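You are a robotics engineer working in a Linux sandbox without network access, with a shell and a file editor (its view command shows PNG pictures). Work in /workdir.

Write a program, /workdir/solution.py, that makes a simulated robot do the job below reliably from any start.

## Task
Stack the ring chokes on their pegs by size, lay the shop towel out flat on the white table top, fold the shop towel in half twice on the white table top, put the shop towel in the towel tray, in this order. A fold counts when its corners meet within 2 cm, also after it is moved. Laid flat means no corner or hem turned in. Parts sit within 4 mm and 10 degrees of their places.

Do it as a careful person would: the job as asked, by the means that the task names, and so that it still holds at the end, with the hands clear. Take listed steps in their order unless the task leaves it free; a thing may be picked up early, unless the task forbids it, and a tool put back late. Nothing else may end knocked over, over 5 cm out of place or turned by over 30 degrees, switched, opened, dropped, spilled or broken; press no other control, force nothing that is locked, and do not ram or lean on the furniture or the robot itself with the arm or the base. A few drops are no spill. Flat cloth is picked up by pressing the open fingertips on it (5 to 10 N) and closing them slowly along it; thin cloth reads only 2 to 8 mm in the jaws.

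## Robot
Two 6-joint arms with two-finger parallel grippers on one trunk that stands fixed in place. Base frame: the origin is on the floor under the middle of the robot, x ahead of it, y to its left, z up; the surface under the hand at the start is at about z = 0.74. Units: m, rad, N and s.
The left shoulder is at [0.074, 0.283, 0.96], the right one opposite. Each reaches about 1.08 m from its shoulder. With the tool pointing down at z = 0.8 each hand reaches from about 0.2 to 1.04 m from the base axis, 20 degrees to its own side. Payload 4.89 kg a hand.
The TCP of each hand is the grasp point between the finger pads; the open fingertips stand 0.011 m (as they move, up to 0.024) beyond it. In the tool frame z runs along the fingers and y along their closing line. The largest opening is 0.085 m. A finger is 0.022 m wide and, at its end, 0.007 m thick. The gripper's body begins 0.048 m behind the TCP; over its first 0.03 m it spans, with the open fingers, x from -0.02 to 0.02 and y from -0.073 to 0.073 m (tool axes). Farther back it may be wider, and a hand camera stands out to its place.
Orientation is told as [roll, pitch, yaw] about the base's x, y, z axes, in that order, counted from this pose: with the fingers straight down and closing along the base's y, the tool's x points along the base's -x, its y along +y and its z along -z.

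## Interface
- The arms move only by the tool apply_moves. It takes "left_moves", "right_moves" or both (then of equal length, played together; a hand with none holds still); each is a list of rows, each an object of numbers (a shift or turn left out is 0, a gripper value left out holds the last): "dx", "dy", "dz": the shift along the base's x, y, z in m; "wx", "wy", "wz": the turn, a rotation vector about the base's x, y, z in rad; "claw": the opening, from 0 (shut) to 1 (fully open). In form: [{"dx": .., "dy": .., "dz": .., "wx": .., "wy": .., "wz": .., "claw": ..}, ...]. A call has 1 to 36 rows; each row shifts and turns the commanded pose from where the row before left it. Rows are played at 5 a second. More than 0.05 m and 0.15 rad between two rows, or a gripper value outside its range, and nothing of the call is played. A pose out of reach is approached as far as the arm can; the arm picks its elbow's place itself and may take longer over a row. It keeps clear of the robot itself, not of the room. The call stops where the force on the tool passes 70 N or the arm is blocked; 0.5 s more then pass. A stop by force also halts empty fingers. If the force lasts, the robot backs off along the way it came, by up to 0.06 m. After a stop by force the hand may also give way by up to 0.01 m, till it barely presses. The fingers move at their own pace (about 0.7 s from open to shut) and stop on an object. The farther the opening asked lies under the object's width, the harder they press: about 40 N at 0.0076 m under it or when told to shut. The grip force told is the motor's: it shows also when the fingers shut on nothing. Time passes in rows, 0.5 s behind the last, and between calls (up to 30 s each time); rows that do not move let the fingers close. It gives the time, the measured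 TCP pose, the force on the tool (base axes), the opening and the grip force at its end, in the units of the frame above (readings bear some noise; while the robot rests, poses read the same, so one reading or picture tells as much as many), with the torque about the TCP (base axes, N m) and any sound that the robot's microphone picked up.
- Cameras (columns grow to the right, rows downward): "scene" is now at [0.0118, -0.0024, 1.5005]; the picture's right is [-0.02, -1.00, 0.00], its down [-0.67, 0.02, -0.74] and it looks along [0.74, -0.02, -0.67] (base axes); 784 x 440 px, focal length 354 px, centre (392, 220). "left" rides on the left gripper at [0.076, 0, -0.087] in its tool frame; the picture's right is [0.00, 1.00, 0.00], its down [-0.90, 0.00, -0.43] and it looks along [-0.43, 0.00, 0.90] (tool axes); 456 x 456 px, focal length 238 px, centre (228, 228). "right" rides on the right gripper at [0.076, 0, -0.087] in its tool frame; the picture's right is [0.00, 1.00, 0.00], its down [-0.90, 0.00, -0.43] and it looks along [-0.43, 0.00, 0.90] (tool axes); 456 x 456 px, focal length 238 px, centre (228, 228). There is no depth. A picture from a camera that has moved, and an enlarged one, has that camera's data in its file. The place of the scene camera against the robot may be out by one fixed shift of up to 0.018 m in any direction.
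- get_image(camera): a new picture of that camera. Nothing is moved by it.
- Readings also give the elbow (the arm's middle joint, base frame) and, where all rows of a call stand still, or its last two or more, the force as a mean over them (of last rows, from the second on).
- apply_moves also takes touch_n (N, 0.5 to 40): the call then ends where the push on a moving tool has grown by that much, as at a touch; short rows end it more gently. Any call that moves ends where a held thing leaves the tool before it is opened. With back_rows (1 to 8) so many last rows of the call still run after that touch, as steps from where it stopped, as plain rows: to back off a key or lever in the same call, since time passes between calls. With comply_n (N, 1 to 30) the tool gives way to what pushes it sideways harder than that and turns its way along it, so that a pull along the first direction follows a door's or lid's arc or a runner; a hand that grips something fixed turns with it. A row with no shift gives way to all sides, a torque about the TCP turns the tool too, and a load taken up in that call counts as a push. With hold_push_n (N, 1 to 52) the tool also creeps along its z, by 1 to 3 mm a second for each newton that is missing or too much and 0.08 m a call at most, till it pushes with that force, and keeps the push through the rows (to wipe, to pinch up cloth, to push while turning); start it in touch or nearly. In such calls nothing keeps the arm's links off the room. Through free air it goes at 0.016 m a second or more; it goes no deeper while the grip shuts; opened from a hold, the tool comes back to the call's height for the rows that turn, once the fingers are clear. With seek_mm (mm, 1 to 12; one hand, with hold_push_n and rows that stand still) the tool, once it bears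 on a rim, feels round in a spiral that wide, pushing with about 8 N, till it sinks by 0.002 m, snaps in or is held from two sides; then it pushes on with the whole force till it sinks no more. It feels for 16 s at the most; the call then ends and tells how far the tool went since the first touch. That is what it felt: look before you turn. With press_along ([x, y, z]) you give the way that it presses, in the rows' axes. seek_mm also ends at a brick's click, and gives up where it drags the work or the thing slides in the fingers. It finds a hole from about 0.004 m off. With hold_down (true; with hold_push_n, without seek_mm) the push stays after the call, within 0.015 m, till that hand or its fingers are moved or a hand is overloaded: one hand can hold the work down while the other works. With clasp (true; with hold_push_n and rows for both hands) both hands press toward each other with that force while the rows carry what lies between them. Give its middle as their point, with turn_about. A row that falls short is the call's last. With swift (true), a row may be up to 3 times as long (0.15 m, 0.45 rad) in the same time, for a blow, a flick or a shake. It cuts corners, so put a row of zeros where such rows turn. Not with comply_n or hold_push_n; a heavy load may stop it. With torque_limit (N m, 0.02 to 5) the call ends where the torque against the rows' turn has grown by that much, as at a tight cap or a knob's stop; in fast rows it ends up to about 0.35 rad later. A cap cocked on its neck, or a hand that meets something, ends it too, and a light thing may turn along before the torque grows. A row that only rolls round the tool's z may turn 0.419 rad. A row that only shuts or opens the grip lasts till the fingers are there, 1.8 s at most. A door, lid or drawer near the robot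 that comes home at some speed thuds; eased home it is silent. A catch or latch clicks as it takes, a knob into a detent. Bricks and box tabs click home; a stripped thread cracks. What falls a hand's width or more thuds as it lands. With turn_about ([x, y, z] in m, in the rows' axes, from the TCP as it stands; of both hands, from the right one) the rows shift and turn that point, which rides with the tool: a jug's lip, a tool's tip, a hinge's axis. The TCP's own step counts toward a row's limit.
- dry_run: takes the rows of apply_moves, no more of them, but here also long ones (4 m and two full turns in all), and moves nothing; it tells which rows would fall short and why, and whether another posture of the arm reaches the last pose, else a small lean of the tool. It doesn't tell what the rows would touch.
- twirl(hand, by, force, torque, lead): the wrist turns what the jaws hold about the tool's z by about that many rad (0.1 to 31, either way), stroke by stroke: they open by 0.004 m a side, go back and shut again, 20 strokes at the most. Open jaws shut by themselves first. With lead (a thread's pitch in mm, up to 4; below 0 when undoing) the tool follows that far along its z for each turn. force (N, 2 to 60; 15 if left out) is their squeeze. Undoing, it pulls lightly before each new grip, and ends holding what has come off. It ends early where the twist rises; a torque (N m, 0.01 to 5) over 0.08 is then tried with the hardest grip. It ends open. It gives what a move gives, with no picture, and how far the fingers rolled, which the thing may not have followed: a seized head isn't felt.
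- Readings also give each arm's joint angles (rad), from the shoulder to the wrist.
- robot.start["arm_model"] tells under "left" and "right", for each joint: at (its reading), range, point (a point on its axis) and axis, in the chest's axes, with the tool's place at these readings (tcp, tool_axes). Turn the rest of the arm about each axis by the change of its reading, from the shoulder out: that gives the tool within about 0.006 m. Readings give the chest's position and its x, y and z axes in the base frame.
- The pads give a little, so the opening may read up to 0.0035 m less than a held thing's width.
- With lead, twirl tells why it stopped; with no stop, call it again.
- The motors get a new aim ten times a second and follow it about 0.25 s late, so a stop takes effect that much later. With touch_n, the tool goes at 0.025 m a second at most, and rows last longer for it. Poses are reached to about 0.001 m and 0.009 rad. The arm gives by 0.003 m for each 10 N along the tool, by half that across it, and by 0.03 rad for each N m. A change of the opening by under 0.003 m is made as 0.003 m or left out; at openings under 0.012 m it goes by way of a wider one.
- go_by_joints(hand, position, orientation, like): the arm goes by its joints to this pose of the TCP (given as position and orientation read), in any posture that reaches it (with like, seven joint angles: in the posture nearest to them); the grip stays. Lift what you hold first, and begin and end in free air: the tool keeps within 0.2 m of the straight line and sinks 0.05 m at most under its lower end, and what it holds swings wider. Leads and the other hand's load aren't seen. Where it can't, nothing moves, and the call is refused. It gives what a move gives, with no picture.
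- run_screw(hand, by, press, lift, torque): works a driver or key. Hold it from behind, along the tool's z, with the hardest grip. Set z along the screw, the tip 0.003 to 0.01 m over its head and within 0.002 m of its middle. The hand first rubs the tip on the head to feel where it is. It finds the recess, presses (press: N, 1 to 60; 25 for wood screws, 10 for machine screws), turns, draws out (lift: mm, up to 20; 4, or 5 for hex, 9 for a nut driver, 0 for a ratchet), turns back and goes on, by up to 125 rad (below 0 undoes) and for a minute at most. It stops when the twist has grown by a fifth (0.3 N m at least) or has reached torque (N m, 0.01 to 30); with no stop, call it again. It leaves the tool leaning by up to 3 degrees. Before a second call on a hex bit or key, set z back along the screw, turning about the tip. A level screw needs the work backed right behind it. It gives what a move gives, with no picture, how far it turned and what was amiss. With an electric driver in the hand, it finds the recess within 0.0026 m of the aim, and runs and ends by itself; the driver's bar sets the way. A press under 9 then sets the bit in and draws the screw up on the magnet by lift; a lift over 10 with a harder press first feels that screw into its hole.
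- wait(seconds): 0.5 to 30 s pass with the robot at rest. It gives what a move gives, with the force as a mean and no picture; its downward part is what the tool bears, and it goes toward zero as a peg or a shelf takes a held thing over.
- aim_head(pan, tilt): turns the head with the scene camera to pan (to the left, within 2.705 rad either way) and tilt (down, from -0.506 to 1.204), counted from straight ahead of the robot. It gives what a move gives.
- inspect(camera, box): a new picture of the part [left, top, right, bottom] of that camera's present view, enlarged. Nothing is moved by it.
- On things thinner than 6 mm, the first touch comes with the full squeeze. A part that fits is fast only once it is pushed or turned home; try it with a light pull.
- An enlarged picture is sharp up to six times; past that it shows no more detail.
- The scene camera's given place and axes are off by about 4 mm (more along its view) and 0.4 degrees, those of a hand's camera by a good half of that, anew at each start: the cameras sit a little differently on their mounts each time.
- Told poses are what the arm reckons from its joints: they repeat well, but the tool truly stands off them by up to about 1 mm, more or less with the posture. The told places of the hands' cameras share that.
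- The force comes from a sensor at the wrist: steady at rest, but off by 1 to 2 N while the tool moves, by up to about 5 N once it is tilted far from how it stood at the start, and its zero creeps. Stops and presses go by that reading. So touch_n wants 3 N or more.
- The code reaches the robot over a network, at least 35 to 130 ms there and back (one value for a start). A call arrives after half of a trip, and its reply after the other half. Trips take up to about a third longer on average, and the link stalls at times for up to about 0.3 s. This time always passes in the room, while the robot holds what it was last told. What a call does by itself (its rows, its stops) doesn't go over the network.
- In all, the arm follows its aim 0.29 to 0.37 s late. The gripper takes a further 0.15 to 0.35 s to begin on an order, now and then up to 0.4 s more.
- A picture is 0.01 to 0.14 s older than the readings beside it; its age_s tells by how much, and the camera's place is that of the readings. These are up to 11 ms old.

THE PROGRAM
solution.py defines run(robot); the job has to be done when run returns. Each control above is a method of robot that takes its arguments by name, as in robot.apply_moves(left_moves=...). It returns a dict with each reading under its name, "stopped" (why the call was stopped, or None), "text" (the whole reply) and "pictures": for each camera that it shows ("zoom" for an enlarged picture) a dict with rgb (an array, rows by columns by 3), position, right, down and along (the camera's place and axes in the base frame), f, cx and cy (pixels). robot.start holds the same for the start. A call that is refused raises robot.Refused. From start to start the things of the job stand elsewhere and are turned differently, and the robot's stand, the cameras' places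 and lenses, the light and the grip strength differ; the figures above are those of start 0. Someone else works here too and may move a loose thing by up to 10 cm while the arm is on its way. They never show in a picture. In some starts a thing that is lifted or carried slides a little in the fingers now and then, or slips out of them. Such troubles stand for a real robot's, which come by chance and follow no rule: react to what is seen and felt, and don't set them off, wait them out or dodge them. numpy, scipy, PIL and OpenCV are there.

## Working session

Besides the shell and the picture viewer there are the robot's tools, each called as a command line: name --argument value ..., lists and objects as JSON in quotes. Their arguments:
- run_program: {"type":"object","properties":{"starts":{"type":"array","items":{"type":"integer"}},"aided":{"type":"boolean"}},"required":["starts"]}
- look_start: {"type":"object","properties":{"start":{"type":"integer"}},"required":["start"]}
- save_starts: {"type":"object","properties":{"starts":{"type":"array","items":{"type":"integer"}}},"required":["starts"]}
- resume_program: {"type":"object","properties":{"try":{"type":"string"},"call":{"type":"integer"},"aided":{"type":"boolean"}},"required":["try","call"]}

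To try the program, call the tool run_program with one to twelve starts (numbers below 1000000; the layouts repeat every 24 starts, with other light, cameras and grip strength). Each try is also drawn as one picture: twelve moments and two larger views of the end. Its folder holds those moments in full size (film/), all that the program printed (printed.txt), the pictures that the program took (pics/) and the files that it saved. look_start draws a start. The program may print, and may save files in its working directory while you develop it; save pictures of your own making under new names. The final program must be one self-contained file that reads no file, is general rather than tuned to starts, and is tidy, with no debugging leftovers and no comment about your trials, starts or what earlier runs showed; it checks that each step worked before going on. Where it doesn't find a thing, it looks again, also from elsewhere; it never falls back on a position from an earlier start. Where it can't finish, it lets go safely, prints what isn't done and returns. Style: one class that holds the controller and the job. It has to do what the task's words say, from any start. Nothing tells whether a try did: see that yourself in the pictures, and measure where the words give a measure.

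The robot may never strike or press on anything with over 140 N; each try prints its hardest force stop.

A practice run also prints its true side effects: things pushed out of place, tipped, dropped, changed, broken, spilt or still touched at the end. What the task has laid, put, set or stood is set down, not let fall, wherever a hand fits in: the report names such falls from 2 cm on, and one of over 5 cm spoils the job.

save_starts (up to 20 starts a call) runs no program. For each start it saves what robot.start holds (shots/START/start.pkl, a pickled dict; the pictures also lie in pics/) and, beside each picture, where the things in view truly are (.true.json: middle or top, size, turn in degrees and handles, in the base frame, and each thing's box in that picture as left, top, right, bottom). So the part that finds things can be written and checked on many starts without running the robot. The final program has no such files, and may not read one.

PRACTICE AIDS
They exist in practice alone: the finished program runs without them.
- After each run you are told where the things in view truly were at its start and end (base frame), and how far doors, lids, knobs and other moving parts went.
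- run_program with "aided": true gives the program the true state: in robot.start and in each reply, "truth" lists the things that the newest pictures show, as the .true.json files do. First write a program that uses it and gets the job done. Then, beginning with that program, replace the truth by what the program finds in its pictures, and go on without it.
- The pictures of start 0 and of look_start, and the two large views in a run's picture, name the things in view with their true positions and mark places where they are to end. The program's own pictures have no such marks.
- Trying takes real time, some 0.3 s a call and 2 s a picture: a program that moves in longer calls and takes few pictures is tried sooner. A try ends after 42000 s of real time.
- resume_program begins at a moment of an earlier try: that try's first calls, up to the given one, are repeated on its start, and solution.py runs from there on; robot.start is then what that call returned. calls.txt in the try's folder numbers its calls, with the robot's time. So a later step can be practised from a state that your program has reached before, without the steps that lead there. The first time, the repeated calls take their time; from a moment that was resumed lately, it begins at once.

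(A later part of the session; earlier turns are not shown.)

```bash
cd /workdir; cat dev/p_towel.py
```

```text
    # ---------------------------------------------------------------- seeing the towel

    @staticmethod
    def towel_in(view, turn=0.0):
        """The towel in a top view, with its corners: near left, near right, far right, far left."""
        mask = cloth_mask(view)
        if not mask.any():
            return None
        outline = outline_of(view, mask)
        box = cv2.boxPoints(cv2.minAreaRect(outline.astype(np.float32)))
        angle = (bearing(box[1] - box[0]) + np.pi / 4) % (np.pi / 2) - np.pi / 4 + turn
        indices = [int((outline @ heading(angle + np.pi * (3 + 2 * k) / 4)).argmax()) for k in range(4)]
        return SimpleNamespace(view=view, mask=mask, outline=outline, indices=indices, corners=outline[indices],
                               area=mask.sum() * view.cell ** 2, middle=view.xy[mask].mean(axis=0))

    def see_towel(self, height=0.002, turn=0.0):
        """Look at the towel where it last lay; look over the whole table if it isn't all there."""
        for _ in range(3):
            if self.towel_spot is not None:
                pic = self.look_around("scene", self.towel_spot, 0.31)
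                towel = self.towel_in(top_view(pic, self.towel_spot, 0.31, self.table_z + height, 0.001), turn)
                if towel and np.abs(towel.outline - self.towel_spot).max() < 0.3:
                    self.towel_spot = towel.middle
                    return towel
            middle, half = self.table.mean(axis=0), np.ptp(self.table, axis=0) / 2 + 0.05
            towel = self.towel_in(top_view(self.look_around("scene", middle, half), middle, half, self.table_z, 0.002))
            self.towel_spot = (towel.outline.min(axis=0) + towel.outline.max(axis=0)) / 2 if towel else None
        raise RuntimeError("the shop towel was not found")

    @staticmethod
    def shape_errors(towel, length, width):
        """How far an outline is from a rectangle: in its sides, at its corners and along its hems."""
        sides = np.linalg.norm(np.roll(towel.corners, -1, axis=0) - towel.corners, axis=1)
        hull = cv2.convexHull(towel.outline.astype(np.float32))
        return SimpleNamespace(
            sides=sides - (length, width, length, width), area=towel.area / (length * width),
            tips=np.array([missing_tip(towel.outline, index) for index in towel.indices]),
            dent=max(cv2.pointPolygonTest(hull, tuple(map(float, point)), True) for point in towel.outline[::5]))

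    def lies_flat(self, towel):
        errors = self.shape_errors(towel, TOWEL_LENGTH, TOWEL_WIDTH)
        print("  shape", np.round(errors.sides * 1000), round(errors.area, 3), np.round(errors.tips * 1000), round(errors.dent * 1000), self.vs_towel(towel))  # DEV
        return (np.abs(errors.sides).max() < 0.02 and errors.area > 0.97
                and errors.tips.max() < 0.009 and errors.dent < 0.018)

    def see_tray(self):
        """The tray's middle, the way of its long side and its half sizes, at the rim."""
        middle, half = self.table.mean(axis=0), np.ptp(self.table, axis=0) / 2
        view = self.table_view(self.look_around("scene", middle, half), middle, half, self.table_z + 0.03, 0.002)
        parts = blobs(morph(is_blue(view.colours), cv2.MORPH_CLOSE, 3), 3000)
        if not parts:
            raise RuntimeError("the towel tray was not found")
        box = cv2.boxPoints(cv2.minAreaRect(view.xy[parts[0]].astype(np.float32))).astype(float)
        short, long = sorted((box[1] - box[0], box[2] - box[1]), key=np.linalg.norm)
        return SimpleNamespace(middle=box.mean(axis=0), along=unit(long) * np.sign(long[0]), corners=box,
                               half=np.array([np.linalg.norm(long), np.linalg.norm(short)]) / 2)

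    # ---------------------------------------------------------------- holding cloth

    @staticmethod
    def hem_grip(towel, corner, way, margin=PINCH_MARGIN):
        """Where to pinch the hem that runs one way round from a corner, and the way into the cloth."""
        index = towel.indices[corner]
        for margin in margin + np.arange(0, 0.04, 0.003):
            along = direction(stretch(towel.outline, index, way * max(margin - 0.03, 0.005), way * (margin + 0.05)))
            inward = way * left_of(along)
            hem = stretch(towel.outline, index, way * (margin - 0.008), way * (margin + 0.008)).mean(axis=0)
            spot = hem + PINCH_DEPTH * inward
            pad = spot + (PINCH_OPENING / 2 + 0.003) * inward + np.outer((-0.006, 0, 0.006), along)
            if cell_values(towel.view, towel.mask, pad).min() > 0.5:
                break
        return SimpleNamespace(spot=spot, inward=inward, along=along, margin=margin)

    def pinch_pose(self, hand, grip, yaw):
        """The pose over a grip with a yaw near the given one, leaned about its closing line if it is far."""
        yaw += (bearing(grip.inward) - yaw) % np.pi - np.pi / 2
        away = heading(yaw) * np.sign(heading(yaw) @ self.outward(hand, grip.spot))
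        return self.within_reach(hand, pose_at(np.r_[grip.spot, self.table_z + 0.02], yaw), away)

    def holds_cloth(self, hands):
        return all(0.0006 < self.opening(hand) < 0.02 for hand in hands)

    def pinch(self, poses):
        """Press the open fingertips on the cloth and shut them along it; tells whether all hold it."""
        self.travel(poses, opening=PINCH_OPENING, height=0.08)
        self.move({hand: [pose - (0, 0, 0.014 - 0.011 * np.hypot(*pose[4:]), 0, 0, 0)]
                   for hand, pose in poses.items()}, step=0.006, rest=0)
        self.play({hand: [{}] * 4 for hand in poses}, hold_push_n=7, press_along=DOWN)
        for _ in range(3):
            rows = int(max(map(self.opening, poses)) / 0.007) + 1
            closing = {hand: np.r_[np.linspace(self.opening(hand), 0, rows + 1)[1:], 0, 0] for hand in poses}
            if not self.play({hand: [{"claw": float(opening / FULL_OPENING)} for opening in openings]
                              for hand, openings in closing.items()}, hold_push_n=7, press_along=DOWN):
                break
        self.grip(poses, 0)
        self.move({hand: [self.shifted(hand, (0, 0, 0.008))] for hand in poses})
        print("  pinch", self.state(poses))  # DEV
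        return self.holds_cloth(poses)

    def lead(self, paths, step=0.03, rest=1):
        """Carry cloth with the fingertips through (point, yaw, lean) marks; tells whether it is still held."""
        poses = {}
        for hand, marks in paths.items():
            poses[hand] = [self.within_reach(hand, pose_at(*mark)) for mark in marks]
            if any(pose is None for pose in poses[hand]):
                raise RuntimeError(f"the towel's way is out of the {hand} hand's reach")
        stopped = self.move(poses, step=step, rest=rest)
        return not stopped and self.holds_cloth(paths)

    def let_go(self, hands, opening=0.05, sweep=None):
        """Open the fingers low over the cloth, sweep the gathered hem out flat, and draw back."""
        self.grip(hands, opening)
        paths = {}
        for hand in hands:
            swept = self.shifted(hand, np.r_[sweep[hand] if sweep else (0, 0), 0])
            paths[hand] = [swept, swept - np.r_[0.04 * finger_axis(swept), 0, 0, 0]]
        self.move(paths, step=0.015, rest=0)

    # ---------------------------------------------------------------- laying the towel flat

    def span(self):
        return gap(self.tip("left")[:2], self.tip("right")[:2])

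    def abreast(self, marks, y, span):
        """The paths of two hands that hold a hem across the table, from (x, height, tilt) marks."""
        return {hand: [((x, y + side * span / 2, self.table_z + height),
                        np.copysign(np.pi / 2, self.pose(hand)[3]), (tilt, 0)) for x, height, tilt in marks]
                for hand, side in SIDE.items()}

    def draw_taut(self):
        """Part the hands till the hem between them is just taut; tells whether both still hold it."""
        def pull():
            self.play({hand: [{}] * 3 for hand in HANDS})
            return (self.force("right") - self.force("left")) @ across / 2

        def part(distance, **options):
            self.move({hand: [self.shifted(hand, side * distance / 2 * across)] for hand, side in SIDE.items()},
                      step=0.0025, rest=0, **options)

        across = np.r_[unit((self.tip("left") - self.tip("right"))[:2]), 0]
        slack = np.clip(pull(), -1, 1)
        for _ in range(6):
            part(TOWEL_LENGTH + 0.02 - self.span(), touch_n=3)
            tension = pull() - slack
            print("  taut", round(self.span(), 4), round(tension, 1), round(slack, 1))  # DEV
            if tension > 1.2 or not self.holds_cloth(HANDS) or self.span() > TOWEL_LENGTH + 0.015:
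                break
        part(-np.clip(0.006 * np.log(max(tension, 1.5) / 1.5), 0, 0.02))
        print("  taut", round(self.span(), 4), round(pull() - slack, 1))  # DEV
        return self.holds_cloth(HANDS)

    def lane(self, tray):
        """The y of the middle of the free strip between the peg board and the tray."""
        board = self.board.middle[1] - self.board.half[1]
        return (board + tray.corners[:, 1].max()) / 2

    def put_down(self, hands):
        """After a lost grip, trail what is still held back onto the table and let it go."""
        for hand in [hand for hand in hands if self.holds_cloth([hand])][:1]:
            print("  put down", self.state(hands))  # DEV
        self.lead({hand: [(np.r_[self.tip(hand)[:2], self.table_z + 0.008], self.pose(hand)[3], (0, 0))] for hand in hands})
        self.let_go(hands)

    def spread_towel(self, towel, y):
        """Hang the towel from its two near corners and trail it back onto the table.

        Held by true corners it is laid toward the robot and so comes to lie flat. Else it is laid
        away from the robot, turned over, which brings its free corners to the front.
        """
        grips = {"left": self.hem_grip(towel, 0, 1), "right": self.hem_grip(towel, 1, -1)}
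        poses = {hand: self.pinch_pose(hand, grips[hand], -SIDE[hand] * np.pi / 2) for hand in HANDS}
        if not self.pinch(poses):
            self.let_go(HANDS)
            return
        near, span = self.table[0, 0], self.span()
        x = max((self.tip("left") + self.tip("right"))[0] / 2, near + 0.06)
        if not (self.lead(self.abreast([(x, 0.06, 0)], y, span - 0.01)) and self.draw_taut()):
            self.put_down(HANDS)
            return
        span, y = self.span(), (self.tip("left") + self.tip("right"))[1] / 2
        drop = TOWEL_WIDTH - HEM_LOOP
        if abs(span - (TOWEL_LENGTH - 2 * PINCH_MARGIN)) < 0.015:
            way, start, end = -1, near + 0.39, near + 0.042
            marks = [(x + 0.12, 0.18, 0.2), (start, drop + 0.045, 0.5)]
        else:
            way, start, end = 1, near + 0.02, near + 0.335
            marks = [(x, 0.18, 0), (start + 0.03, drop + 0.05, 0), (start, drop + 0.045, 0)]
        held = self.lead(self.abreast(marks, y, span), step=0.04, rest=3)
        print("  hang", way, self.state(HANDS))  # DEV
        marks = [(start + (end - start) * part, height * drop + 0.006, (way < 0) * 0.5 * max(0, 1 - 3 * part))
                 for part, height in ((0.015, 1.01), (0.14, 0.93), (0.26, 0.85), (0.57, 0.56), (0.86, 0.2), (0.965, 0.045), (1, 0))]
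        if held and self.lead(self.abreast(marks, y, span)):
            self.let_go(HANDS, 0.04, {hand: (0.04 * way, 0) for hand in HANDS})
        else:
            self.put_down(HANDS)

    def lay_flat(self):
        """Spread the towel till it is seen to lie flat; returns how it lies."""
        self.park()
        y = self.lane(self.see_tray())
        for _ in range(self.P.get('passes', 10)):
            towel = self.see_towel()
            if self.lies_flat(towel):
                return towel
            self.spread_towel(towel, y)
            self.park()
        raise RuntimeError("the shop towel does not lie flat")

    # ---------------------------------------------------------------- folding

    def swing_over(self, starts, ends, yaws, radius, parts):
        """The paths that carry held hems over a fold, the fingers leaning back as they come down."""
        paths = {}
        for hand in starts:
            way = ends[hand] - starts[hand]
            paths[hand] = [(np.r_[starts[hand] + part * way, self.table_z + 0.014 + rise * radius], yaws[hand],
                            -self.P.get('tilt', 0.55) * min(1, 1.2 * part) * unit(way))
                           for part, rise in ((0.15, 0.28), (0.42, 0.68), (0.6, 0.68), (0.88, 0.24), (1, 0))][parts]
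        return paths

    def fold_lengthwise(self, towel):
        """Lay the far hem on the near one with both hands; returns where the lower corners lie, or None."""
        grips = {"left": self.hem_grip(towel, 3, -1), "right": self.hem_grip(towel, 2, 1)}
        poses = {hand: self.pinch_pose(hand, grips[hand], np.pi / 2) for hand in HANDS}
        if not self.pinch(poses):
            self.let_go(HANDS)
            return None
        starts = {hand: self.tip(hand)[:2] for hand in HANDS}
        ends = dict(zip(HANDS, starts.values() + towel.corners[:2].mean(axis=0) - towel.corners[2:].mean(axis=0))) if False else {hand: starts[hand] + towel.corners[:2].mean(axis=0) - towel.corners[2:].mean(axis=0) for hand in HANDS}
        yaws = {hand: self.pose(hand)[3] for hand in HANDS}
        if not (self.lead(self.swing_over(starts, ends, yaws, TOWEL_WIDTH / 2, slice(1))) and self.draw_taut()):
            self.put_down(HANDS)
            return None
        span = self.span()
        seen = self.see_towel()
        lower = np.array([seen.outline[(seen.outline @ (corner - towel.middle)).argmax()] for corner in towel.corners[:2]])
        print("  lower", np.round((lower - towel.corners[:2]) * 1000), self.vs_points(lower))  # DEV
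        across = unit(lower[0] - lower[1])
        middle = (self.tip("left") + self.tip("right"))[:2] / 2 + 0.05 * -left_of(across)
        starts = {hand: middle + side * span / 2 * across for hand, side in SIDE.items()}
        ends = {hand: lower.mean(axis=0) - HEM_LOOP * left_of(across) + side * span / 2 * across for hand, side in SIDE.items()}
        if not self.lead(self.swing_over(starts, ends, dict.fromkeys(HANDS, bearing(across)), TOWEL_WIDTH / 2, slice(1, None))):
            self.put_down(HANDS)
            return None
        self.let_go(HANDS, self.P.get('w1', 0.03))
        return lower

    def fold_across(self, strip):
        """Lay the strip's left end on its right one; returns where the lower corners lie, or None."""
        grip = self.hem_grip(strip, 0, -1, self.P.get('m2', 0.08))
        if not self.pinch({"right": self.pinch_pose("right", grip, 0)}):
            self.let_go(["right"])
            return None
        start = {"right": self.tip("right")[:2]}
        end = {"right": start["right"] + strip.corners[1] - strip.corners[0]}
        if not self.lead(self.swing_over(start, end, {"right": self.pose("right")[3]}, TOWEL_LENGTH / 2, slice(1))):
            self.put_down(["right"])
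            return None
        seen = self.see_towel(0.004)
        lower = np.array([seen.outline[(seen.outline @ (corner - strip.middle) ).argmax()] for corner in strip.corners[1:3]])
        lower = np.array([seen.outline[(seen.outline @ heading(bearing(strip.corners[1] - strip.corners[0]) + turn)).argmax()] for turn in (-np.pi / 4, np.pi / 4)])
        print("  lower", np.round((lower - strip.corners[1:3]) * 1000), self.vs_points(lower))  # DEV
        along = unit(lower[1] - lower[0])
        end = {"right": lower[0] + grip.margin * along + self.P.get('g2', HEM_LOOP) * left_of(along)}
        paths = self.swing_over(start, end, {"right": bearing(along)}, TOWEL_LENGTH / 2, slice(1, None))
        self.lead({"right": paths["right"][:2]}); self.look_around("scene", strip.middle, 0.27, 0.8); paths["right"] = paths["right"][2:]  # DEV
        if not self.lead(paths):
            self.put_down(["right"])
            return None
        self.look_around("scene", strip.middle, 0.27); print("  over", self.state(["right"]), self.vs_towel())  # DEV
        self.let_go(["right"], self.P.get('w2', 0.035))
        return lower

    def put_in_tray(self, packet, tray):
        """Take the folded towel by one end and trail it into the tray."""
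        corner, way = {'hems': (1, 1), 'crease': (0, -1)}[self.P.get('end', 'hems')]
        grip = self.hem_grip(packet, corner, way, self.P.get('m3', 0.08))
        if not self.pinch({"right": self.pinch_pose("right", grip, 0)}):
            self.let_go(["right"])
            return False
        drop = TOWEL_LENGTH / 2 - HEM_LOOP
        start, yaw = self.tip("right")[:2], self.pose("right")[3]
        way = tray.along * np.sign(grip.inward[1])
        laid = yaw + (bearing(-way) - bearing(grip.inward) + np.pi) % (2 * np.pi) - np.pi
        first, last = tray.middle - (TOWEL_LENGTH / 4 + 0.01) * way, tray.middle + (TOWEL_LENGTH / 4 - HEM_LOOP) * way
        marks = [(np.r_[start + 0.05 * grip.inward, self.table_z + 0.07], yaw, (0, 0)),
                 (np.r_[start + 0.8 * drop * grip.inward, self.table_z + drop + 0.07], yaw, (0, 0)),
                 (np.r_[first, self.table_z + drop + 0.07], laid, (0, 0))]
        held = self.lead({"right": marks}, rest=3)
        self.look_around("scene", first, 0.2, 0.85); print("  hang", self.state(["right"]), self.vs_towel())  # DEV
        marks = [(np.r_[first + (last - first) * part, self.table_z + height * drop + 0.014], laid, (0, 0))
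                 for part, height in ((0, 1.05), (0.14, 0.9), (0.57, 0.56), (0.86, 0.2), (1, 0))]
        if not (held and self.lead({"right": marks}, step=0.02)):
            self.put_down(["right"])
            return False
        self.let_go(["right"], 0.05)
        return True
```

```bash
cd /workdir; cat dev/p_rings.py
```

```text
    # ---------------------------------------------------------------- finding chokes and pegs

    @staticmethod
    def choke_outline(pic, centre, size):
        """The pixels of the outer outline of a level choke."""
        tube = CHOKE_HEIGHT[size] / 2
        out = np.c_[heading(np.linspace(0, 2 * np.pi, 48, endpoint=False)).T, np.zeros(48)]
        core = centre + (CHOKE_RADIUS[size] - tube) * out
        sight = core - pic.position
        slope = np.arctan2((sight * out).sum(axis=1), -sight[:, 2])
        return project(pic, core + tube * (np.cos(slope)[:, None] * out + np.outer(np.sin(slope), [0, 0, 1])))

    def fit_choke(self, pic, centre, size, search=0.006):
        """Shift a level choke till its outline lies on the edge of its colour in a picture."""
        centre = np.array(centre, float)
        scale = pic.f / ((centre - pic.position) @ pic.axes[2])
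        tinted = morph(pic.colours[..., 0] + pic.colours[..., 1] > 0.34, cv2.MORPH_CLOSE, max(1, 0.0012 * scale))
        for reach in np.maximum((search, search / 2, 0.002), 2.5 / scale):
            outline = self.choke_outline(pic, centre, size)
            normals = (np.roll(outline, 1, axis=0) - np.roll(outline, -1, axis=0))[:, ::-1] * (1, -1)
            normals /= np.linalg.norm(normals, axis=1, keepdims=True)
            normals *= np.sign((normals[0] * (outline[0] - outline.mean(axis=0))).sum())
            steps = np.linspace(-reach, reach, 25) * scale
            profile = read(tinted, outline[:, None] + normals[:, None] * steps[:, None])
            profile = np.maximum.accumulate(profile[:, ::-1], axis=1)
            good = (profile[:, 0] < 0.2) & (profile[:, -1] > 0.8)
            if good.sum() < 10:
                return SimpleNamespace(centre=centre, size=size, quality=0.0)
            offsets = (profile[good].mean(axis=1) - 0.5) * 2 * reach
            slopes = [((self.choke_outline(pic, centre + 1e-4 * axis, size) - outline) * normals).sum(axis=1)
                      for axis in np.eye(3)[:2]]
            design = np.c_[np.transpose(slopes)[good] / (1e-4 * scale), np.ones(good.sum())]
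            weights = np.ones(len(offsets))
            for _ in range(5):
                change = np.linalg.lstsq(np.vstack([design * weights[:, None], np.eye(3) * 0.3]),
                                         np.r_[offsets * weights, 0, 0, 0], rcond=None)[0]
                weights = 1 / np.hypot(1, (offsets - design @ change) / 0.0005)
            centre[:2] += change[:2]
        fitting = np.abs(offsets - design @ change) < max(0.0008, 0.7 / scale)
        return SimpleNamespace(centre=centre, size=size, swell=change[2],
                               quality=fitting.sum() / len(outline) * (abs(change[2]) < 0.0022))

    def find_chokes(self, pic, view):
        """The chokes that lie loose in a top view. One that is partly hidden has a low quality."""
        copper = morph(morph(is_copper(view.colours), cv2.MORPH_CLOSE, 0.003 / view.cell),
                       cv2.MORPH_OPEN, 0.002 / view.cell)
        depth = ndimage.distance_transform_edt(ndimage.binary_fill_holes(copper)) * view.cell
        chokes = []
        while depth.max() > 0.0055:
            spot = view.xy[np.unravel_index(ndimage.gaussian_filter(depth, 1).argmax(), depth.shape)]
            fits = [self.fit_choke(pic, np.r_[spot, self.table_z + height / 2], size)
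                    for size, height in enumerate(CHOKE_HEIGHT)]
            choke = max(fits, key=lambda fit: fit.quality)
            if choke.quality < 0.3:
                choke.centre[:2] = spot
            depth[np.linalg.norm(view.xy - spot, axis=-1) < CHOKE_RADIUS[choke.size] + 0.008] = 0
            if not self.on_peg(pic, choke.centre):
                chokes.append(choke)
        return chokes

    def on_peg(self, pic, point):
        """Whether a point of a picture is in line with one of the pegs."""
        heights = np.linspace(self.table_z + BOARD_THICKNESS, self.table_z + 0.075, 12)
        line = on_level(pic, project(pic, point), heights[:, None])[:, :2]
        return any(np.linalg.norm(line - peg.xy, axis=1).min() < CHOKE_RADIUS[size]
                   for size, peg in enumerate(self.pegs or []))

    def calibrate(self, scene_pic):
        """Correct the places of all three cameras from their pictures of the same chokes."""
        chokes = [choke for choke in self.find_chokes(scene_pic, self.overview) if choke.quality > 0.4]
        if len(chokes) < 3:
            return
        spots = np.array([choke.centre for choke in chokes])
        middle = spots[:, :2].mean(axis=0)
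        pics = [("scene", scene_pic)]
        for hand, shift, height, yaw in (("left", (-0.08, 0.0), 0.20, 0.0), ("left", (0, 0.12), 0.18, -1.5),
                                         ("left", (0.03, 0.03), 0.11, 1.5), ("left", (0, -0.1), 0.16, 1.5),
                                         ("right", (-0.06, -0.12), 0.20, 0.0), ("right", (0, -0.12), 0.15, 1.5)):
            goal = self.within_reach(hand, np.r_[middle + shift, self.table_z + height, yaw, 0, 0])
            self.park([other for other in HANDS if other != hand])
            self.travel({hand: goal}, opening=FULL_OPENING)
            pics.append((hand, self.look(hand, spots)))
        self.park(["right"])
        sightings = []
        for camera, pic in pics:
            view = self.table_view(pic, middle, 0.3, self.table_z + 0.008, 0.0015)
            for found in self.find_chokes(pic, view):
                index = np.linalg.norm(spots - found.centre, axis=1).argmin()
                if found.quality > 0.6 and found.size == chokes[index].size and gap(found.centre, spots[index]) < 0.04:
                    sightings.append((camera, pic.told, project(pic, found.centre), index))
        cameras = list(self.mount)
        spread = np.array([[0.012 if camera == "scene" else 0.003] * 3 + [0.006] * 3 for camera in cameras])

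        def misfit(values):
            mounts, shifts = values[:18].reshape(3, 6), values[18:].reshape(-1, 2)
            errors = [(mounts / spread).ravel(), shifts.ravel() / 0.05]
            for camera, told, pixel, index in sightings:
                seen = on_level(self.mounted(told, mounts[cameras.index(camera)]), pixel, spots[index, 2])
                errors.append((seen[:2] - spots[index, :2] - shifts[index]) / (0.001 if camera == "scene" else 0.0004))
            return np.concatenate(errors)

        solved = optimize.least_squares(misfit, np.zeros(18 + 2 * len(spots)), loss="soft_l1", x_scale=0.003)
        self.mount = dict(zip(cameras, solved.x[:18].reshape(3, 6)))

    def find_board(self, pic):
        """The peg board's middle and rough pegs, from the tips that stand out against the table."""
        view = self.table_view(pic, self.table.mean(axis=0), np.ptp(self.table, axis=0) / 2,
                               self.table_z + BOARD_THICKNESS, 0.001)
        parts = blobs(morph(is_wood(view.colours), cv2.MORPH_CLOSE, 2), 8000)
        if not parts:
            return None
        wood = ndimage.binary_fill_holes(parts[0])
        body = morph(wood, cv2.MORPH_OPEN, 18)
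        corners = cv2.boxPoints(cv2.minAreaRect(view.xy[body].astype(np.float32))).astype(float)
        along = unit(max(corners[1] - corners[0], corners[2] - corners[1], key=np.linalg.norm))
        across = left_of(along) * np.sign(left_of(along) @ (corners[0] - pic.position[:2]))
        middle = corners.mean(axis=0)
        tips = wood & ((view.xy - middle) @ across > ((corners - middle) @ across).max() + 0.002)
        sight = middle - pic.position[:2]
        middle = middle + across * BOARD_THICKNESS / 2 * (sight @ across) / (pic.position[2] - self.table_z)
        pegs = []
        for tip in blobs(tips, 15)[:3]:
            sight = unit(view.xy[tip].mean(axis=0) - pic.position[:2])
            xy = pic.position[:2] + sight * ((middle - pic.position[:2]) @ across) / (sight @ across)
            pegs.append(SimpleNamespace(xy=xy, radius=np.ptp(view.xy[tip] @ left_of(sight)) / 2, count=0))
        if len(pegs) < 3:
            return None
        half = np.abs((corners - middle) @ np.transpose([across, left_of(across)])).mean(axis=0)
        return SimpleNamespace(middle=middle, across=across, half=half), sorted(pegs, key=lambda peg: peg.radius)

    def sight_peg(self, pic, peg):
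        """A peg's tip against the table: the upright plane it stands in, its radius and its top."""
        sight, cell = unit(peg.xy - pic.position[:2]), 0.00025
        sides, heights = np.arange(-140, 141) * cell, self.table_z + np.arange(120, 420) * cell
        points = np.zeros((len(heights), len(sides), 3))
        points[..., :2], points[..., 2] = peg.xy + np.outer(sides, left_of(sight)), heights[:, None]
        colours = read(pic.colours, project(pic, points))
        wood, bare = colours[..., 1] > 0.16, is_table(colours, 0.1)
        runs, _ = ndimage.label(wood, [[0, 0, 0], [1, 1, 1], [0, 0, 0]])
        slices = np.array([(heights[row.start], sides[run].mean(), (run.stop - run.start) * cell / 2)
                           for row, run in ndimage.find_objects(runs)
                           if 8 < run.stop - run.start < 110 and 12 <= run.start and run.stop < len(sides) - 12
                           and bare[row, run.start - 12:run.start - 8].all() and bare[row, run.stop + 8:run.stop + 12].all()
                           and abs(sides[run].mean()) < 0.02 and not is_copper(colours[row, run]).all()])
        if len(slices) < 24:
            return None
        slices = slices[np.abs(slices[:, 1] - np.median(slices[:, 1])) < 0.002]
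        end = slices[:, 0].max(initial=0)
        slices = slices[slices[:, 0] > end - 0.025]
        if len(slices) < 24:
            return None
        radius = np.percentile(slices[:, 2], 70)
        side = np.median(slices[np.abs(slices[:, 2] - radius) < 0.001, 1])
        if not bare[np.abs(heights - end - 0.003).argmin(), np.abs(sides - side).argmin()]:
            return None
        xy = peg.xy + side * left_of(sight)
        top = end - radius * (pic.position[2] - end) / gap(xy, pic.position[:2])
        return SimpleNamespace(normal=left_of(sight), xy=xy, radius=radius, top=top)

    def find_pegs(self):
        """Find the board from afar, then each peg from several sides; the thinnest comes first."""
        found = self.find_board(self.survey())
        if found:
            found = self.find_board(self.look_around("scene", found[0].middle, 0.16)) or found
        for y in np.linspace(self.table[1, 1] - 0.2, self.table[0, 1] + 0.2, 4):
            if not found:
                hand = "left" if y > -0.1 else "right"
                self.park()
                self.travel({hand: pose_at((self.table[0, 0] + 0.1, y, self.table_z + 0.2), 0, (0.4, 0))})
                found = self.find_board(self.look_around(hand, (self.table[:, 0].mean(), y), 0.3))
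        if not found:
            raise RuntimeError("the peg board was not found")
        self.park(["right"])
        self.board, pegs = found
        for peg in pegs:
            self.measure_peg(peg)
        self.pegs = sorted(pegs, key=lambda peg: peg.radius)

    def measure_peg(self, peg):
        pics = []
        for angle in (0.6, 0.0, -0.6, -0.3, 0.3, 0.8, -0.8):
            yaw = bearing(self.board.across) + angle
            pose = np.r_[peg.xy - 0.075 * heading(yaw), self.table_z + 0.14, yaw, 0.6 * heading(yaw)]
            self.travel({"left": pose}, opening=FULL_OPENING)
            pics.append(self.look_around("left", peg.xy, 0.05, self.table_z + 0.05))
            if len(pics) >= 3 and self.place_peg(peg, pics):
                return
        raise RuntimeError("the pegs could not be measured")

    def place_peg(self, peg, pics):
        for _ in range(2):
            seen = [sighting for sighting in (self.sight_peg(pic, peg) for pic in pics) if sighting]
            normals = np.array([sighting.normal for sighting in seen])
            if len(seen) < 3 or np.linalg.svd(normals)[1].min() < 0.4:
                return False
            offsets = np.array([sighting.normal @ sighting.xy for sighting in seen])
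            peg.xy = np.linalg.lstsq(normals, offsets, rcond=None)[0]
            peg.radius = np.median([sighting.radius for sighting in seen])
            peg.top = np.median([sighting.top for sighting in seen])
        return np.median(np.abs(normals @ peg.xy - offsets)) < 0.001

    # ---------------------------------------------------------------- stacking

    def room_for_fingers(self, choke, yaw, others, from_cloth):
        """The least gap between the hand, open around a choke, and what stands near it."""
        def spots(widths, depths):
            return np.array([choke.centre[:2] + side * width * left_of(heading(yaw)) + depth * heading(yaw)
                             for side in (-1, 1) for width in widths for depth in depths])

        tips = spots(CHOKE_RADIUS[choke.size] + np.array([0.002, 0.009, 0.017]), (-0.011, 0, 0.011))
        body = np.vstack([spots((0, 0.035, 0.073), (-0.02, 0.02)), spots((0.02,), (-0.06, -0.09))])
        over_board = (tips - self.board.middle) @ np.transpose([self.board.across, left_of(self.board.across)])
        gaps = [(np.abs(over_board) - self.board.half).max(axis=1).min(),
                cell_values(self.overview, from_cloth, tips).min()]
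        gaps += [np.linalg.norm(tips - other.centre[:2], axis=1).min() - CHOKE_RADIUS[other.size] for other in others]
        gaps += [np.linalg.norm(body - peg.xy, axis=1).min() - (CHOKE_RADIUS[size] if peg.count else peg.radius)
                 for size, peg in enumerate(self.pegs)]
        return min(gaps)

    def grasp_pose(self, centre, size, yaw):
        """The pose whose pads shut on a choke's middle, leaned about the closing line if it is far."""
        beyond = tip_length(2 * CHOKE_RADIUS[size]) - CHOKE_HEIGHT[size] / 2 + 0.0015
        away = heading(yaw) * np.sign(heading(yaw) @ self.outward("left", centre))
        for angle in np.arange(0, 0.8, 0.04):
            pose = pose_at(centre, yaw, angle * away, beyond - 0.011 * np.tan(angle))
            if self.spare_reach("left", pose + (0, 0, 0.03, 0, 0, 0)) > 0.002:
                return pose
        return None

    def plan_grasp(self, choke, others):
        """The best way to take a choke, with the room that it leaves the fingers."""
        from_cloth = ndimage.distance_transform_edt(~cloth_mask(self.overview)) * self.overview.cell - 0.004
        plans = []
        for yaw in np.radians(np.arange(-120, 121, 10)):
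            pose = self.grasp_pose(choke.centre, choke.size, yaw)
            if pose is not None:
                room = self.room_for_fingers(choke, yaw, others, from_cloth)
                cost = 0.02 * np.hypot(*pose[4:]) + 0.0005 * abs(yaw - np.pi / 2) - min(room, 0.012)
                plans.append(SimpleNamespace(choke=choke, pose=pose, room=room, cost=cost))
        return min(plans, key=lambda plan: plan.cost, default=None)

    def pick_choke(self, plan):
        """Look at a choke from close by and take it; returns its middle in the hand's axes, or None."""
        size, centre = plan.choke.size, plan.choke.centre
        width = 2 * CHOKE_RADIUS[size]
        self.travel({"left": self.within_reach("left", plan.pose + (0, 0, 0.085, 0, 0, 0))},
                    opening=width + np.clip(2 * plan.room + 0.004, 0.008, 0.016), height=0.085)
        seen = self.fit_choke(self.look_around("left", centre, 0.05), centre, size, search=0.008)
        print("  hover", np.round((seen.centre - centre) * 1000, 1), round(seen.quality, 2), self.vs_truth(seen.centre))  # DEV
        if seen.quality < 0.35:
            return None
        pose = plan.pose + np.r_[seen.centre - centre, 0, 0, 0]
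        self.move({"left": [pose + (0, 0, 0.028, 0, 0, 0)]})
        self.settle_at("left", pose + (0, 0, 0.028, 0, 0, 0))
        self.move({"left": [pose]}, step=0.005, touch_n=5)
        if self.pose("left")[2] > pose[2] + 0.003:
            print("  blocked", self.pose("left") - pose)  # DEV
            return None
        self.grip(["left"], 0)
        pose = self.pose("left")
        print("  width", self.opening("left"), self.now["left_grasp_force"], np.round((pose - plan.pose)[:3] * 1000, 1))  # DEV
        if abs(self.opening("left") - width) > 0.004:
            self.grip(["left"], width + 0.012)
            return None
        return turn_of(pose).inv().apply(seen.centre - pose[:3]) * (1, 0, 1)

    def holds_choke(self, size):
        return abs(self.opening("left") - 2 * CHOKE_RADIUS[size]) < 0.005

    @staticmethod
    def carrying(grasp, held, centre, yaw):
        """The pose with another yaw that has a held choke level at some place."""
        pose = np.r_[centre, yaw, Rotation.from_rotvec([0, 0, yaw - grasp[3]]).apply(np.r_[grasp[4:], 0])[:2]]
        pose[:3] -= turn_of(pose).apply(held)
        return pose

    def set_choke_down(self, size, grasp, held):
        """Put a held choke on a free spot of the table, to be taken anew."""
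        spot = self.free_spot("left", self.board.middle - 0.16 * self.board.across, 0.06)
        self.travel({"left": self.carrying(grasp, held, np.r_[spot, self.table_z + 0.04], grasp[3])})
        self.move({"left": [self.shifted("left", (0, 0, -0.05))]}, step=0.005, touch_n=4)
        self.grip(["left"], 2 * CHOKE_RADIUS[size] + 0.014)

    def thread_choke(self, size, over, held):
        """Lower a held choke from over its peg onto the stack; tells whether it came to rest there."""
        peg, height = self.pegs[size], CHOKE_HEIGHT[size]
        seat = self.table_z + BOARD_THICKNESS + (peg.count + 0.5) * height - turn_of(over).apply(held)[2]
        for attempt in range(3):
            if attempt:
                self.play({"left": [{}, {}]}, hold_push_n=6, seek_mm=4, press_along=DOWN)
                print("  seek", self.now["text"].split(chr(10))[0][:250], self.now["stopped"], self.pose("left")[2] - seat)  # DEV
            if self.pose("left")[2] > seat + 0.001:
                self.move({"left": [self.shifted("left", (0, 0, seat - 0.004 - self.pose("left")[2]))]},
                          step=0.005, touch_n=4)
            print("  thread", np.round((self.pose("left")[2] - seat) * 1000, 1), self.force("left"), np.round((self.pose("left") - over)[:2] * 1000, 1))  # DEV
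            if not self.holds_choke(size):
                return False
            if self.pose("left")[2] < seat + 0.003:
                peg.xy = peg.xy + np.clip((self.pose("left") - over)[:2] / 2, -0.001, 0.001)
                return True
        return False

    def stack_choke(self, plan):
        """Take one choke to its peg; tells whether it is on."""
        size, peg = plan.choke.size, self.pegs[plan.choke.size]
        held = self.pick_choke(plan)
        if held is None:
            return False
        grasp = self.pose("left")
        clear = max(other.top for other in self.pegs) + CHOKE_HEIGHT[size] / 2 + 0.008
        yaws = bearing(self.board.across) + np.array([-1, 1]) * np.pi / 2
        yaw = min(yaws, key=lambda yaw: abs(yaw - grasp[3]))
        before = np.r_[peg.xy - 0.11 * self.board.across, clear]
        self.travel({"left": self.carrying(grasp, held, before, yaw)}, height=0.08)
        if not self.holds_choke(size):
            print("  LOST")  # DEV
            return False
        over = self.carrying(grasp, held, np.r_[peg.xy, clear], yaw)
        if self.spare_reach("left", over) < 0 or np.hypot(*grasp[4:]) > 0.35:
            self.set_choke_down(size, grasp, held)
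            return False
        self.move({"left": [over, over - (0, 0, clear - peg.top - CHOKE_HEIGHT[size] / 2 - 0.004, 0, 0, 0)]}, rest=2)
        self.settle_at("left", np.r_[over[:2], self.pose("left")[2], over[3:]])
        threaded = self.thread_choke(size, over, held)
        if threaded:
            self.grip(["left"], 2 * CHOKE_RADIUS[size] + 0.012)
            peg.count += 1
        self.move({"left": [np.r_[self.pose("left")[:2], over[2:]]]})
        if not threaded and self.holds_choke(size):
            self.set_choke_down(size, grasp, held)
        return threaded

    def slide(self, spot, shift, above=0.0):
        """Press shut fingertips on what lies at a spot, if it is so high, and slide it along."""
        yaw = (bearing(shift) + np.pi) % np.pi - np.pi / 2
        poses = {hand: self.within_reach(hand, pose_at(np.r_[spot, self.table_z + 0.04], yaw)) for hand in HANDS}
        hand = min(HANDS, key=lambda hand: np.inf if poses[hand] is None else np.hypot(*poses[hand][4:]))
        self.park([other for other in HANDS if other != hand])
        self.travel({hand: poses[hand]}, opening=0)
        self.move({hand: [self.shifted(hand, (0, 0, -0.045))]}, step=0.004, touch_n=4)
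        if self.tip(hand)[2] > self.table_z + above - 0.002:
            self.move({hand: [self.shifted(hand, np.r_[shift, 0])]}, step=0.006, hold_push_n=4, press_along=DOWN)

    def free_choke(self, choke):
        """Draw the towel off a choke that it crowds, or slide a hemmed-in choke into the open."""
        view, spot = self.overview, choke.centre[:2]
        distance = np.linalg.norm(view.xy - spot, axis=-1)
        cloth = cloth_mask(view)
        print("free", spot)  # DEV
        if (cloth & (distance < CHOKE_RADIUS[choke.size] + 0.015)).any():
            depth = ndimage.distance_transform_edt(cloth) * (distance < 0.065)
            on_cloth = view.xy[np.unravel_index(depth.argmax(), depth.shape)]
            self.slide(on_cloth, 0.06 * unit(on_cloth - spot))
            return
        own = (distance < CHOKE_RADIUS[choke.size] + 0.012) & morph(is_copper(view.colours), cv2.MORPH_DILATE, 3)
        room = ndimage.distance_transform_edt(morph(is_table(view.colours, 0.1) | own, cv2.MORPH_CLOSE, 2))
        way = max(heading(np.arange(0, 2 * np.pi, np.pi / 8)).T,
                  key=lambda way: cell_values(view, room, spot + np.outer((0.015, 0.03, 0.05), way)).sum())
        self.slide(spot, 0.05 * way, above=0.008)

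    def loose_chokes(self):
        """The chokes off the pegs, as the head sees them or else a hand that looks behind the stacks."""
        chokes = self.find_chokes(self.survey(), self.overview)
        if chokes:
            return chokes
        behind = self.board.middle + 0.08 * self.board.across
        self.travel({"left": self.within_reach("left", np.r_[behind, self.table_z + 0.2, 0, 0, 0])},
                    opening=FULL_OPENING)
        pic = self.look_around("left", behind, 0.16)
        return self.find_chokes(pic, self.table_view(pic, behind, 0.16, self.table_z + 0.008, 0.002))

    def stack_chokes(self):
        """Stack loose chokes till no more are seen; those that the stacks would hide go first."""
        for _ in range(12):
            chokes = self.loose_chokes()
            print("survey", [(c.size, round(c.quality, 2), self.vs_truth(c.centre)) for c in chokes])  # DEV
            if not chokes:
                return
            while chokes:
                plans = [self.plan_grasp(choke, [other for other in chokes if other is not choke])
                         for choke in chokes if choke.quality > 0.4]
                plans = [plan for plan in plans if plan and plan.room > 0]
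                if not plans:
                    self.free_choke(chokes[0])
                    break
                plan = min(plans, key=lambda plan: plan.cost - 0.05 * plan.pose[:2] @ self.board.across)
                chokes = [choke for choke in chokes if choke is not plan.choke]
                print("choke", plan.choke.size, np.round(plan.pose, 3), round(plan.room, 3), self.now["t"])  # DEV
                if not self.stack_choke(plan):
                    break
        raise RuntimeError("not all ring chokes are on their pegs")
```

```bash
cd /workdir; cat dev/p_dev.py; echo ------; cat dev/m_rings.py; echo ------; cat dev/x_base.py; echo -----; cat dev/off.py; echo ----; cat dev/tv.py
```

```text
# DEV section
import builtins, time
_log = open('log.txt', 'w')
np.set_printoptions(precision=4, suppress=True, linewidth=200, legacy='1.25')
def print(*a): builtins.print(*a, file=_log, flush=True)
class Spy:
    def __init__(s, robot):
        s.r = robot; s.start = robot.start; s.truth = robot.start.get('truth'); s.Refused = robot.Refused; s.n = 0; s.pics = 0
    def __getattr__(s, k):
        f = getattr(s.r, k)
        def g(**a):
            r = f(**a); s.n += 1
            if r.get('truth') is not None and k in ('inspect', 'get_image'): s.truth = r['truth']
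            if k == 'apply_moves':
                for l in r['text'].split('\n'):
                    if 'out of reach' in l or 'sound' in l or 'clear' in l or 'blocked' in l or 'left the tool' in l: print('   !', s.n, l[:200])
            return r
        return g
def vs_truth(self, p):
    T = [t for t in self.robot.truth or [] if 'choke' in t['name']]
    if not T: return ''
    t = min(T, key=lambda t: gap(t['centre'], p))
    return f"{t['name'][0]}{np.round((p - t['centre']) * 1000, 1)} tilt {t['tilt']}"
Job.vs_truth = vs_truth
def _tw(self): return next((t for t in self.robot.truth or [] if t['name'] == 'shop towel'), None)
def vs_towel(self, towel=None):
    t = _tw(self)
    if not t: return ''
    C = np.array(t['own_corners'])
    if towel is None:
        D = np.linalg.norm(C[:, None, :2] - C[None, :, :2], axis=-1)
        return f"open {t['lies_open']} maxgap {D.max() * 1000:.0f} " + str(np.round(C * 1000).astype(int).tolist()).replace(' ', '')
    return f"open {t['lies_open']} " + self.vs_points(towel.corners)
def vs_points(self, P):
    t = _tw(self)
    if not t: return ''
    C = np.array(t['own_corners']); out = []
    for p in P:
        c = C[np.linalg.norm(C[:, :2] - p, axis=1).argmin()]; out.append(np.round(np.r_[c[:2] - p, c[2] - .741] * 1000).astype(int).tolist())
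    return 'true-seen ' + str(out).replace(' ', '')
def state(self, hs):
    return f"t{self.now['t']:.0f} n{self.robot.n} " + ' '.join(f"{h[0]}:w{self.opening(h)*1000:.1f} {str(np.round(self.tip(h)*1000).astype(int).tolist()).replace(' ', '')} lean{np.hypot(*self.pose(h)[4:]):.2f}" for h in hs)
Job.vs_towel = vs_towel; Job.vs_points = vs_points; Job.state = state; Job.P = {}
------
def run(robot):
    T = time.time()
    job = Job(Spy(robot))
    try:
        job.face_table()
        pic = job.survey()
        job.feel_table(np.array([0.72, 0.15])); print('table', job.table.ravel(), job.table_z)
        job.calibrate(job.survey()); print({k: np.round(v * 1000, 1) for k, v in job.mount.items()}, job.now['t'], time.time() - T)
        job.table = job.find_table(job.develop('scene', job.scene)); print(job.table.ravel())
        job.find_pegs(); print(job.board, job.pegs, job.now['t'], time.time() - T)
        job.stack_chokes()
    except RuntimeError as e:
        print('ERR', e); builtins.print('ERR', e)
    print('end', job.now['t'], time.time() - T, job.robot.n)
------

d = np.radians
def start_no(job):
    M={0.68195853: 0, 0.55486599: 1, 0.61155852: 2, 0.57885576: 3, 0.56176049: 4, 0.55285867: 5, 0.5183513: 6, 0.54235302: 7, 0.67415687: 8, 0.64956822: 9, 0.63737033: 10, 0.57556285: 11, 0.69096143: 12, 0.61746569: 13, 0.67575349: 14, 0.57746182: 15, 0.55845132: 16, 0.55236207: 17, 0.59376589: 18, 0.53375754: 19, 0.52436469: 20, 0.60935282: 21, 0.51826973: 22, 0.5137521: 23}
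    s=job.robot.start; k=s['left_position'][0]+s['right_position'][0]*1e-4
    return M[min(M,key=lambda a:abs(a-k))]
class X(Job):
    def setup(s):
        s.n = start_no(s); s.dy = 0.05 if s.n in (15, 17, 23) else 0
        s.table = np.array([[0.6, -0.77 + s.dy], [1.18, 0.51 + s.dy]]); s.table_z = 0.74
        s.now = s.robot.aim_head(pan=0.0, tilt=0.75)
        s.scene = s.robot.get_image(camera="scene")["pictures"]["scene"]
        s.T0 = time.time()
    def clear_rings(s):
        R = [t for t in s.robot.start['truth'] if 'choke' in t['name']]
        P = [np.array(t['centre']) for t in R]
        spots = [np.array([x, y + s.dy]) for y in (0.48, 0.42, 0.36, 0.3) for x in (0.63, 0.69, 0.75, 0.81, 0.87, 0.93)]
        for i, t in enumerate(R):
            c = P[i]
            if c[1] > 0.165 + s.dy: continue
            size = CHOKE_NAMES.index(t['name'].split()[0])
            spot = next(p for p in spots if min(gap(p, q[:2]) for q in P) > 0.062 and not (p[0] > 0.84 and p[1] < 0.38 + s.dy))
            g = s.grasp_pose(c, size, np.pi / 2 if c[0] < .83 or c[1] < .09 + s.dy else 0.0)
            for k in range(2):
                s.travel({'left': g + (0, 0, .03, 0, 0, 0)}, opening=2 * CHOKE_RADIUS[size] + 0.012, height=0.04)
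                s.move({'left': [g]}); s.grip(['left'], 0)
                if s.holds_choke(size): break
            e = np.r_[spot, g[2] + 0.004, g[3:]]
            s.move({'left': [g + (0, 0, .035, -0, 0, 0), np.r_[0.78, g[1], g[2] + .035, g[3:]], e + (0, 0, .035, 0, 0, 0), e]}); s.grip(['left'], 2 * CHOKE_RADIUS[size] + 0.008)
            P[i] = np.r_[spot, c[2]]
    def towel(s): return next(t for t in s.robot.truth if t['name'] == 'shop towel')
    def corners(s): return np.array(s.towel()['own_corners'])
    def shot(s, tag, c=None, half=0.27, z=None):
        c = (0.78, -0.13 + s.dy) if c is None else c
        s.look_around('scene', c, half, z); t = s.towel()
        print(tag, 't', s.now['t'], 'open', t['lies_open'], 'top', t['top_z'], np.round(s.corners() * 1000).astype(int).tolist())
    def tip(s, h): p = s.pose(h); return p[:3] + TIP * finger_axis(p)
    def st(s, tag, hs=HANDS):
        print(' ', tag, ' '.join(f"{h[0]}: w{s.opening(h)*1000:.1f} g{s.now[h+'_grasp_force']:.0f} F{s.force(h)[2]:.1f} tip{np.round(s.tip(h)*1000).astype(int).tolist()}" for h in hs))
    def yaw_for(s, h, closing):
        y = (bearing(closing) - np.pi / 2) % np.pi
        return y - np.pi if h == 'left' else y
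    def pinch(s, G, w=0.04, push=7, n=6, delta=0.0, height=0.05):
        """G: hand -> (xy, inward unit)"""
        goals = {}
        for h, (p, u) in G.items():
            yaw = s.yaw_for(h, u); side = heading(yaw) * np.sign(heading(yaw) @ s.outward(h, p))
            if abs(side @ s.outward(h, p)) < 0.3 and h == 'left': side = heading(yaw) * np.sign(-heading(yaw)[1])
            goals[h] = s.within_reach(h, pose_at(np.r_[p, s.table_z + 0.03], yaw, delta * u), side)
            goals[h][2] -= 0.012
        s.travel(goals, opening=w, height=height)
        s.move({h: [g - (0, 0, 0.012 + TIP - tip_length(w) - 0.011 * np.hypot(*g[4:]), 0, 0, 0)] for h, g in goals.items()}, step=0.006, rest=0)
        s.play({h: [{}] * 4 for h in G}, hold_push_n=push); s.st('down', G)
        s.play({h: [{'claw': float(c)} for c in np.linspace(w / 0.085, 0, n + 1)[1:]] + [{}] for h in G}, hold_push_n=push); s.st('shut', G)
    def tips(s, W, step=0.03, **k):
        return s.move({h: [pose_at(*w) for w in ws] for h, ws in W.items()}, step=step, **k)
    def release(s, hs, w=0.017, back=0.03):
        s.grip(hs, w)
        s.move({h: [s.shifted(h, -back * finger_axis(s.pose(h)))] for h in hs}, step=0.015, rest=0)
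    def away(s):
        s.move({'left': [s.shifted('left', (0, 0, .05)), (0.55, 0.33 + s.dy, 0.93, s.pose('left')[3], 0, 0)], 'right': [s.shifted('right', (0, 0, .05)), (0.55, -0.55 + s.dy, 0.93, s.pose('right')[3], 0, 0)]}, rest=0)
    def pass1(s, xe=0.625):
        t = s.towel(); C = s.corners()[:, :2]; O = np.array(t['corners'])[:, :2]
        e1 = unit(C[2] - C[1]); e2 = left_of(e1); o = O[np.argmin(np.linalg.norm(O - C[0], axis=1))]
        s.pinch({'left': (o + 0.012 * e1 - 0.014 * e2, e1), 'right': (C[1] + 0.012 * e1 + 0.012 * e2, e1)}, w=0.04)
        yc = -0.13 + s.dy; w = 0.195; W = {}
        for h, sg in (('left', 1), ('right', -1)):
            W[h] = [(s.tip(h) + (0, 0, .04), s.pose(h)[3], (0, 0)), ((0.8, yc + sg * 0.16, 0.92), -sg * np.pi / 2, (d(20), 0))] + \
                   [((x, yc + sg * w, z), -sg * np.pi / 2, (d(45), 0)) for x, z in ((0.94, 1.07), (0.93, 1.04), (0.8, 0.92), (0.68, 0.79), (0.65, 0.758), (xe, 0.753))]
        s.tips(W); s.st('laid'); s.release(HANDS); s.away(); s.shot('pass1')
-----
import pickle, json, glob, numpy as np, cv2, types, sys
src=''.join(open(f'/workdir/dev/{p}.py').read() for p in('p_head','p_core','p_rings','p_towel') if glob.glob(f'/workdir/dev/{p}.py'))
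exec(compile(src,'sol','exec'))
np.set_printoptions(precision=4,suppress=True,linewidth=160)
def told(f):
    c=json.load(open(f[:-4]+'.json')); c={k:(np.array(v) if isinstance(v,list) else v) for k,v in c.items()}; c['rgb']=cv2.imread(f)[...,::-1].copy(); return c
def job(s):
    return Job(types.SimpleNamespace(start=pickle.load(open(f'/workdir/shots/{s%24}/start.pkl','rb'))))
----
# tv.py out run starts idxs : montage of zoom pictures
import sys,glob,cv2,numpy as np
out,run=sys.argv[1:3]; S=sys.argv[3].split(','); I=[int(i) for i in sys.argv[4].split(',')]; H=int(sys.argv[5]) if len(sys.argv)>5 else 260
rows=[]
for s in S:
    F=sorted(glob.glob(f'runs/{run}_start{s}/pics/*zoom.png')); r=[]
    for i in I:
        W=int(H*1.45)
        if -len(F)<=i<len(F):
            im=cv2.imread(F[i]); h,w=im.shape[:2]
            if w>h*1.45: c=int((w-h*1.45)/2); im=im[:,c:w-c]
            k=H/h; im=cv2.resize(im,(min(W,int(im.shape[1]*k)),H),interpolation=cv2.INTER_AREA); im=np.clip(im*1.25,0,255).astype(np.uint8)
            im=np.pad(im,((0,0),(0,W-im.shape[1]),(0,0)))
            cv2.putText(im,f'{s}:{i} {F[i][-12:-9]}',(4,16),0,.5,(0,255,255),1)
        else: im=np.zeros((H,W,3),np.uint8)
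        r.append(im)
    rows.append(np.hstack(r))
cv2.imwrite(out,np.vstack(rows))
```

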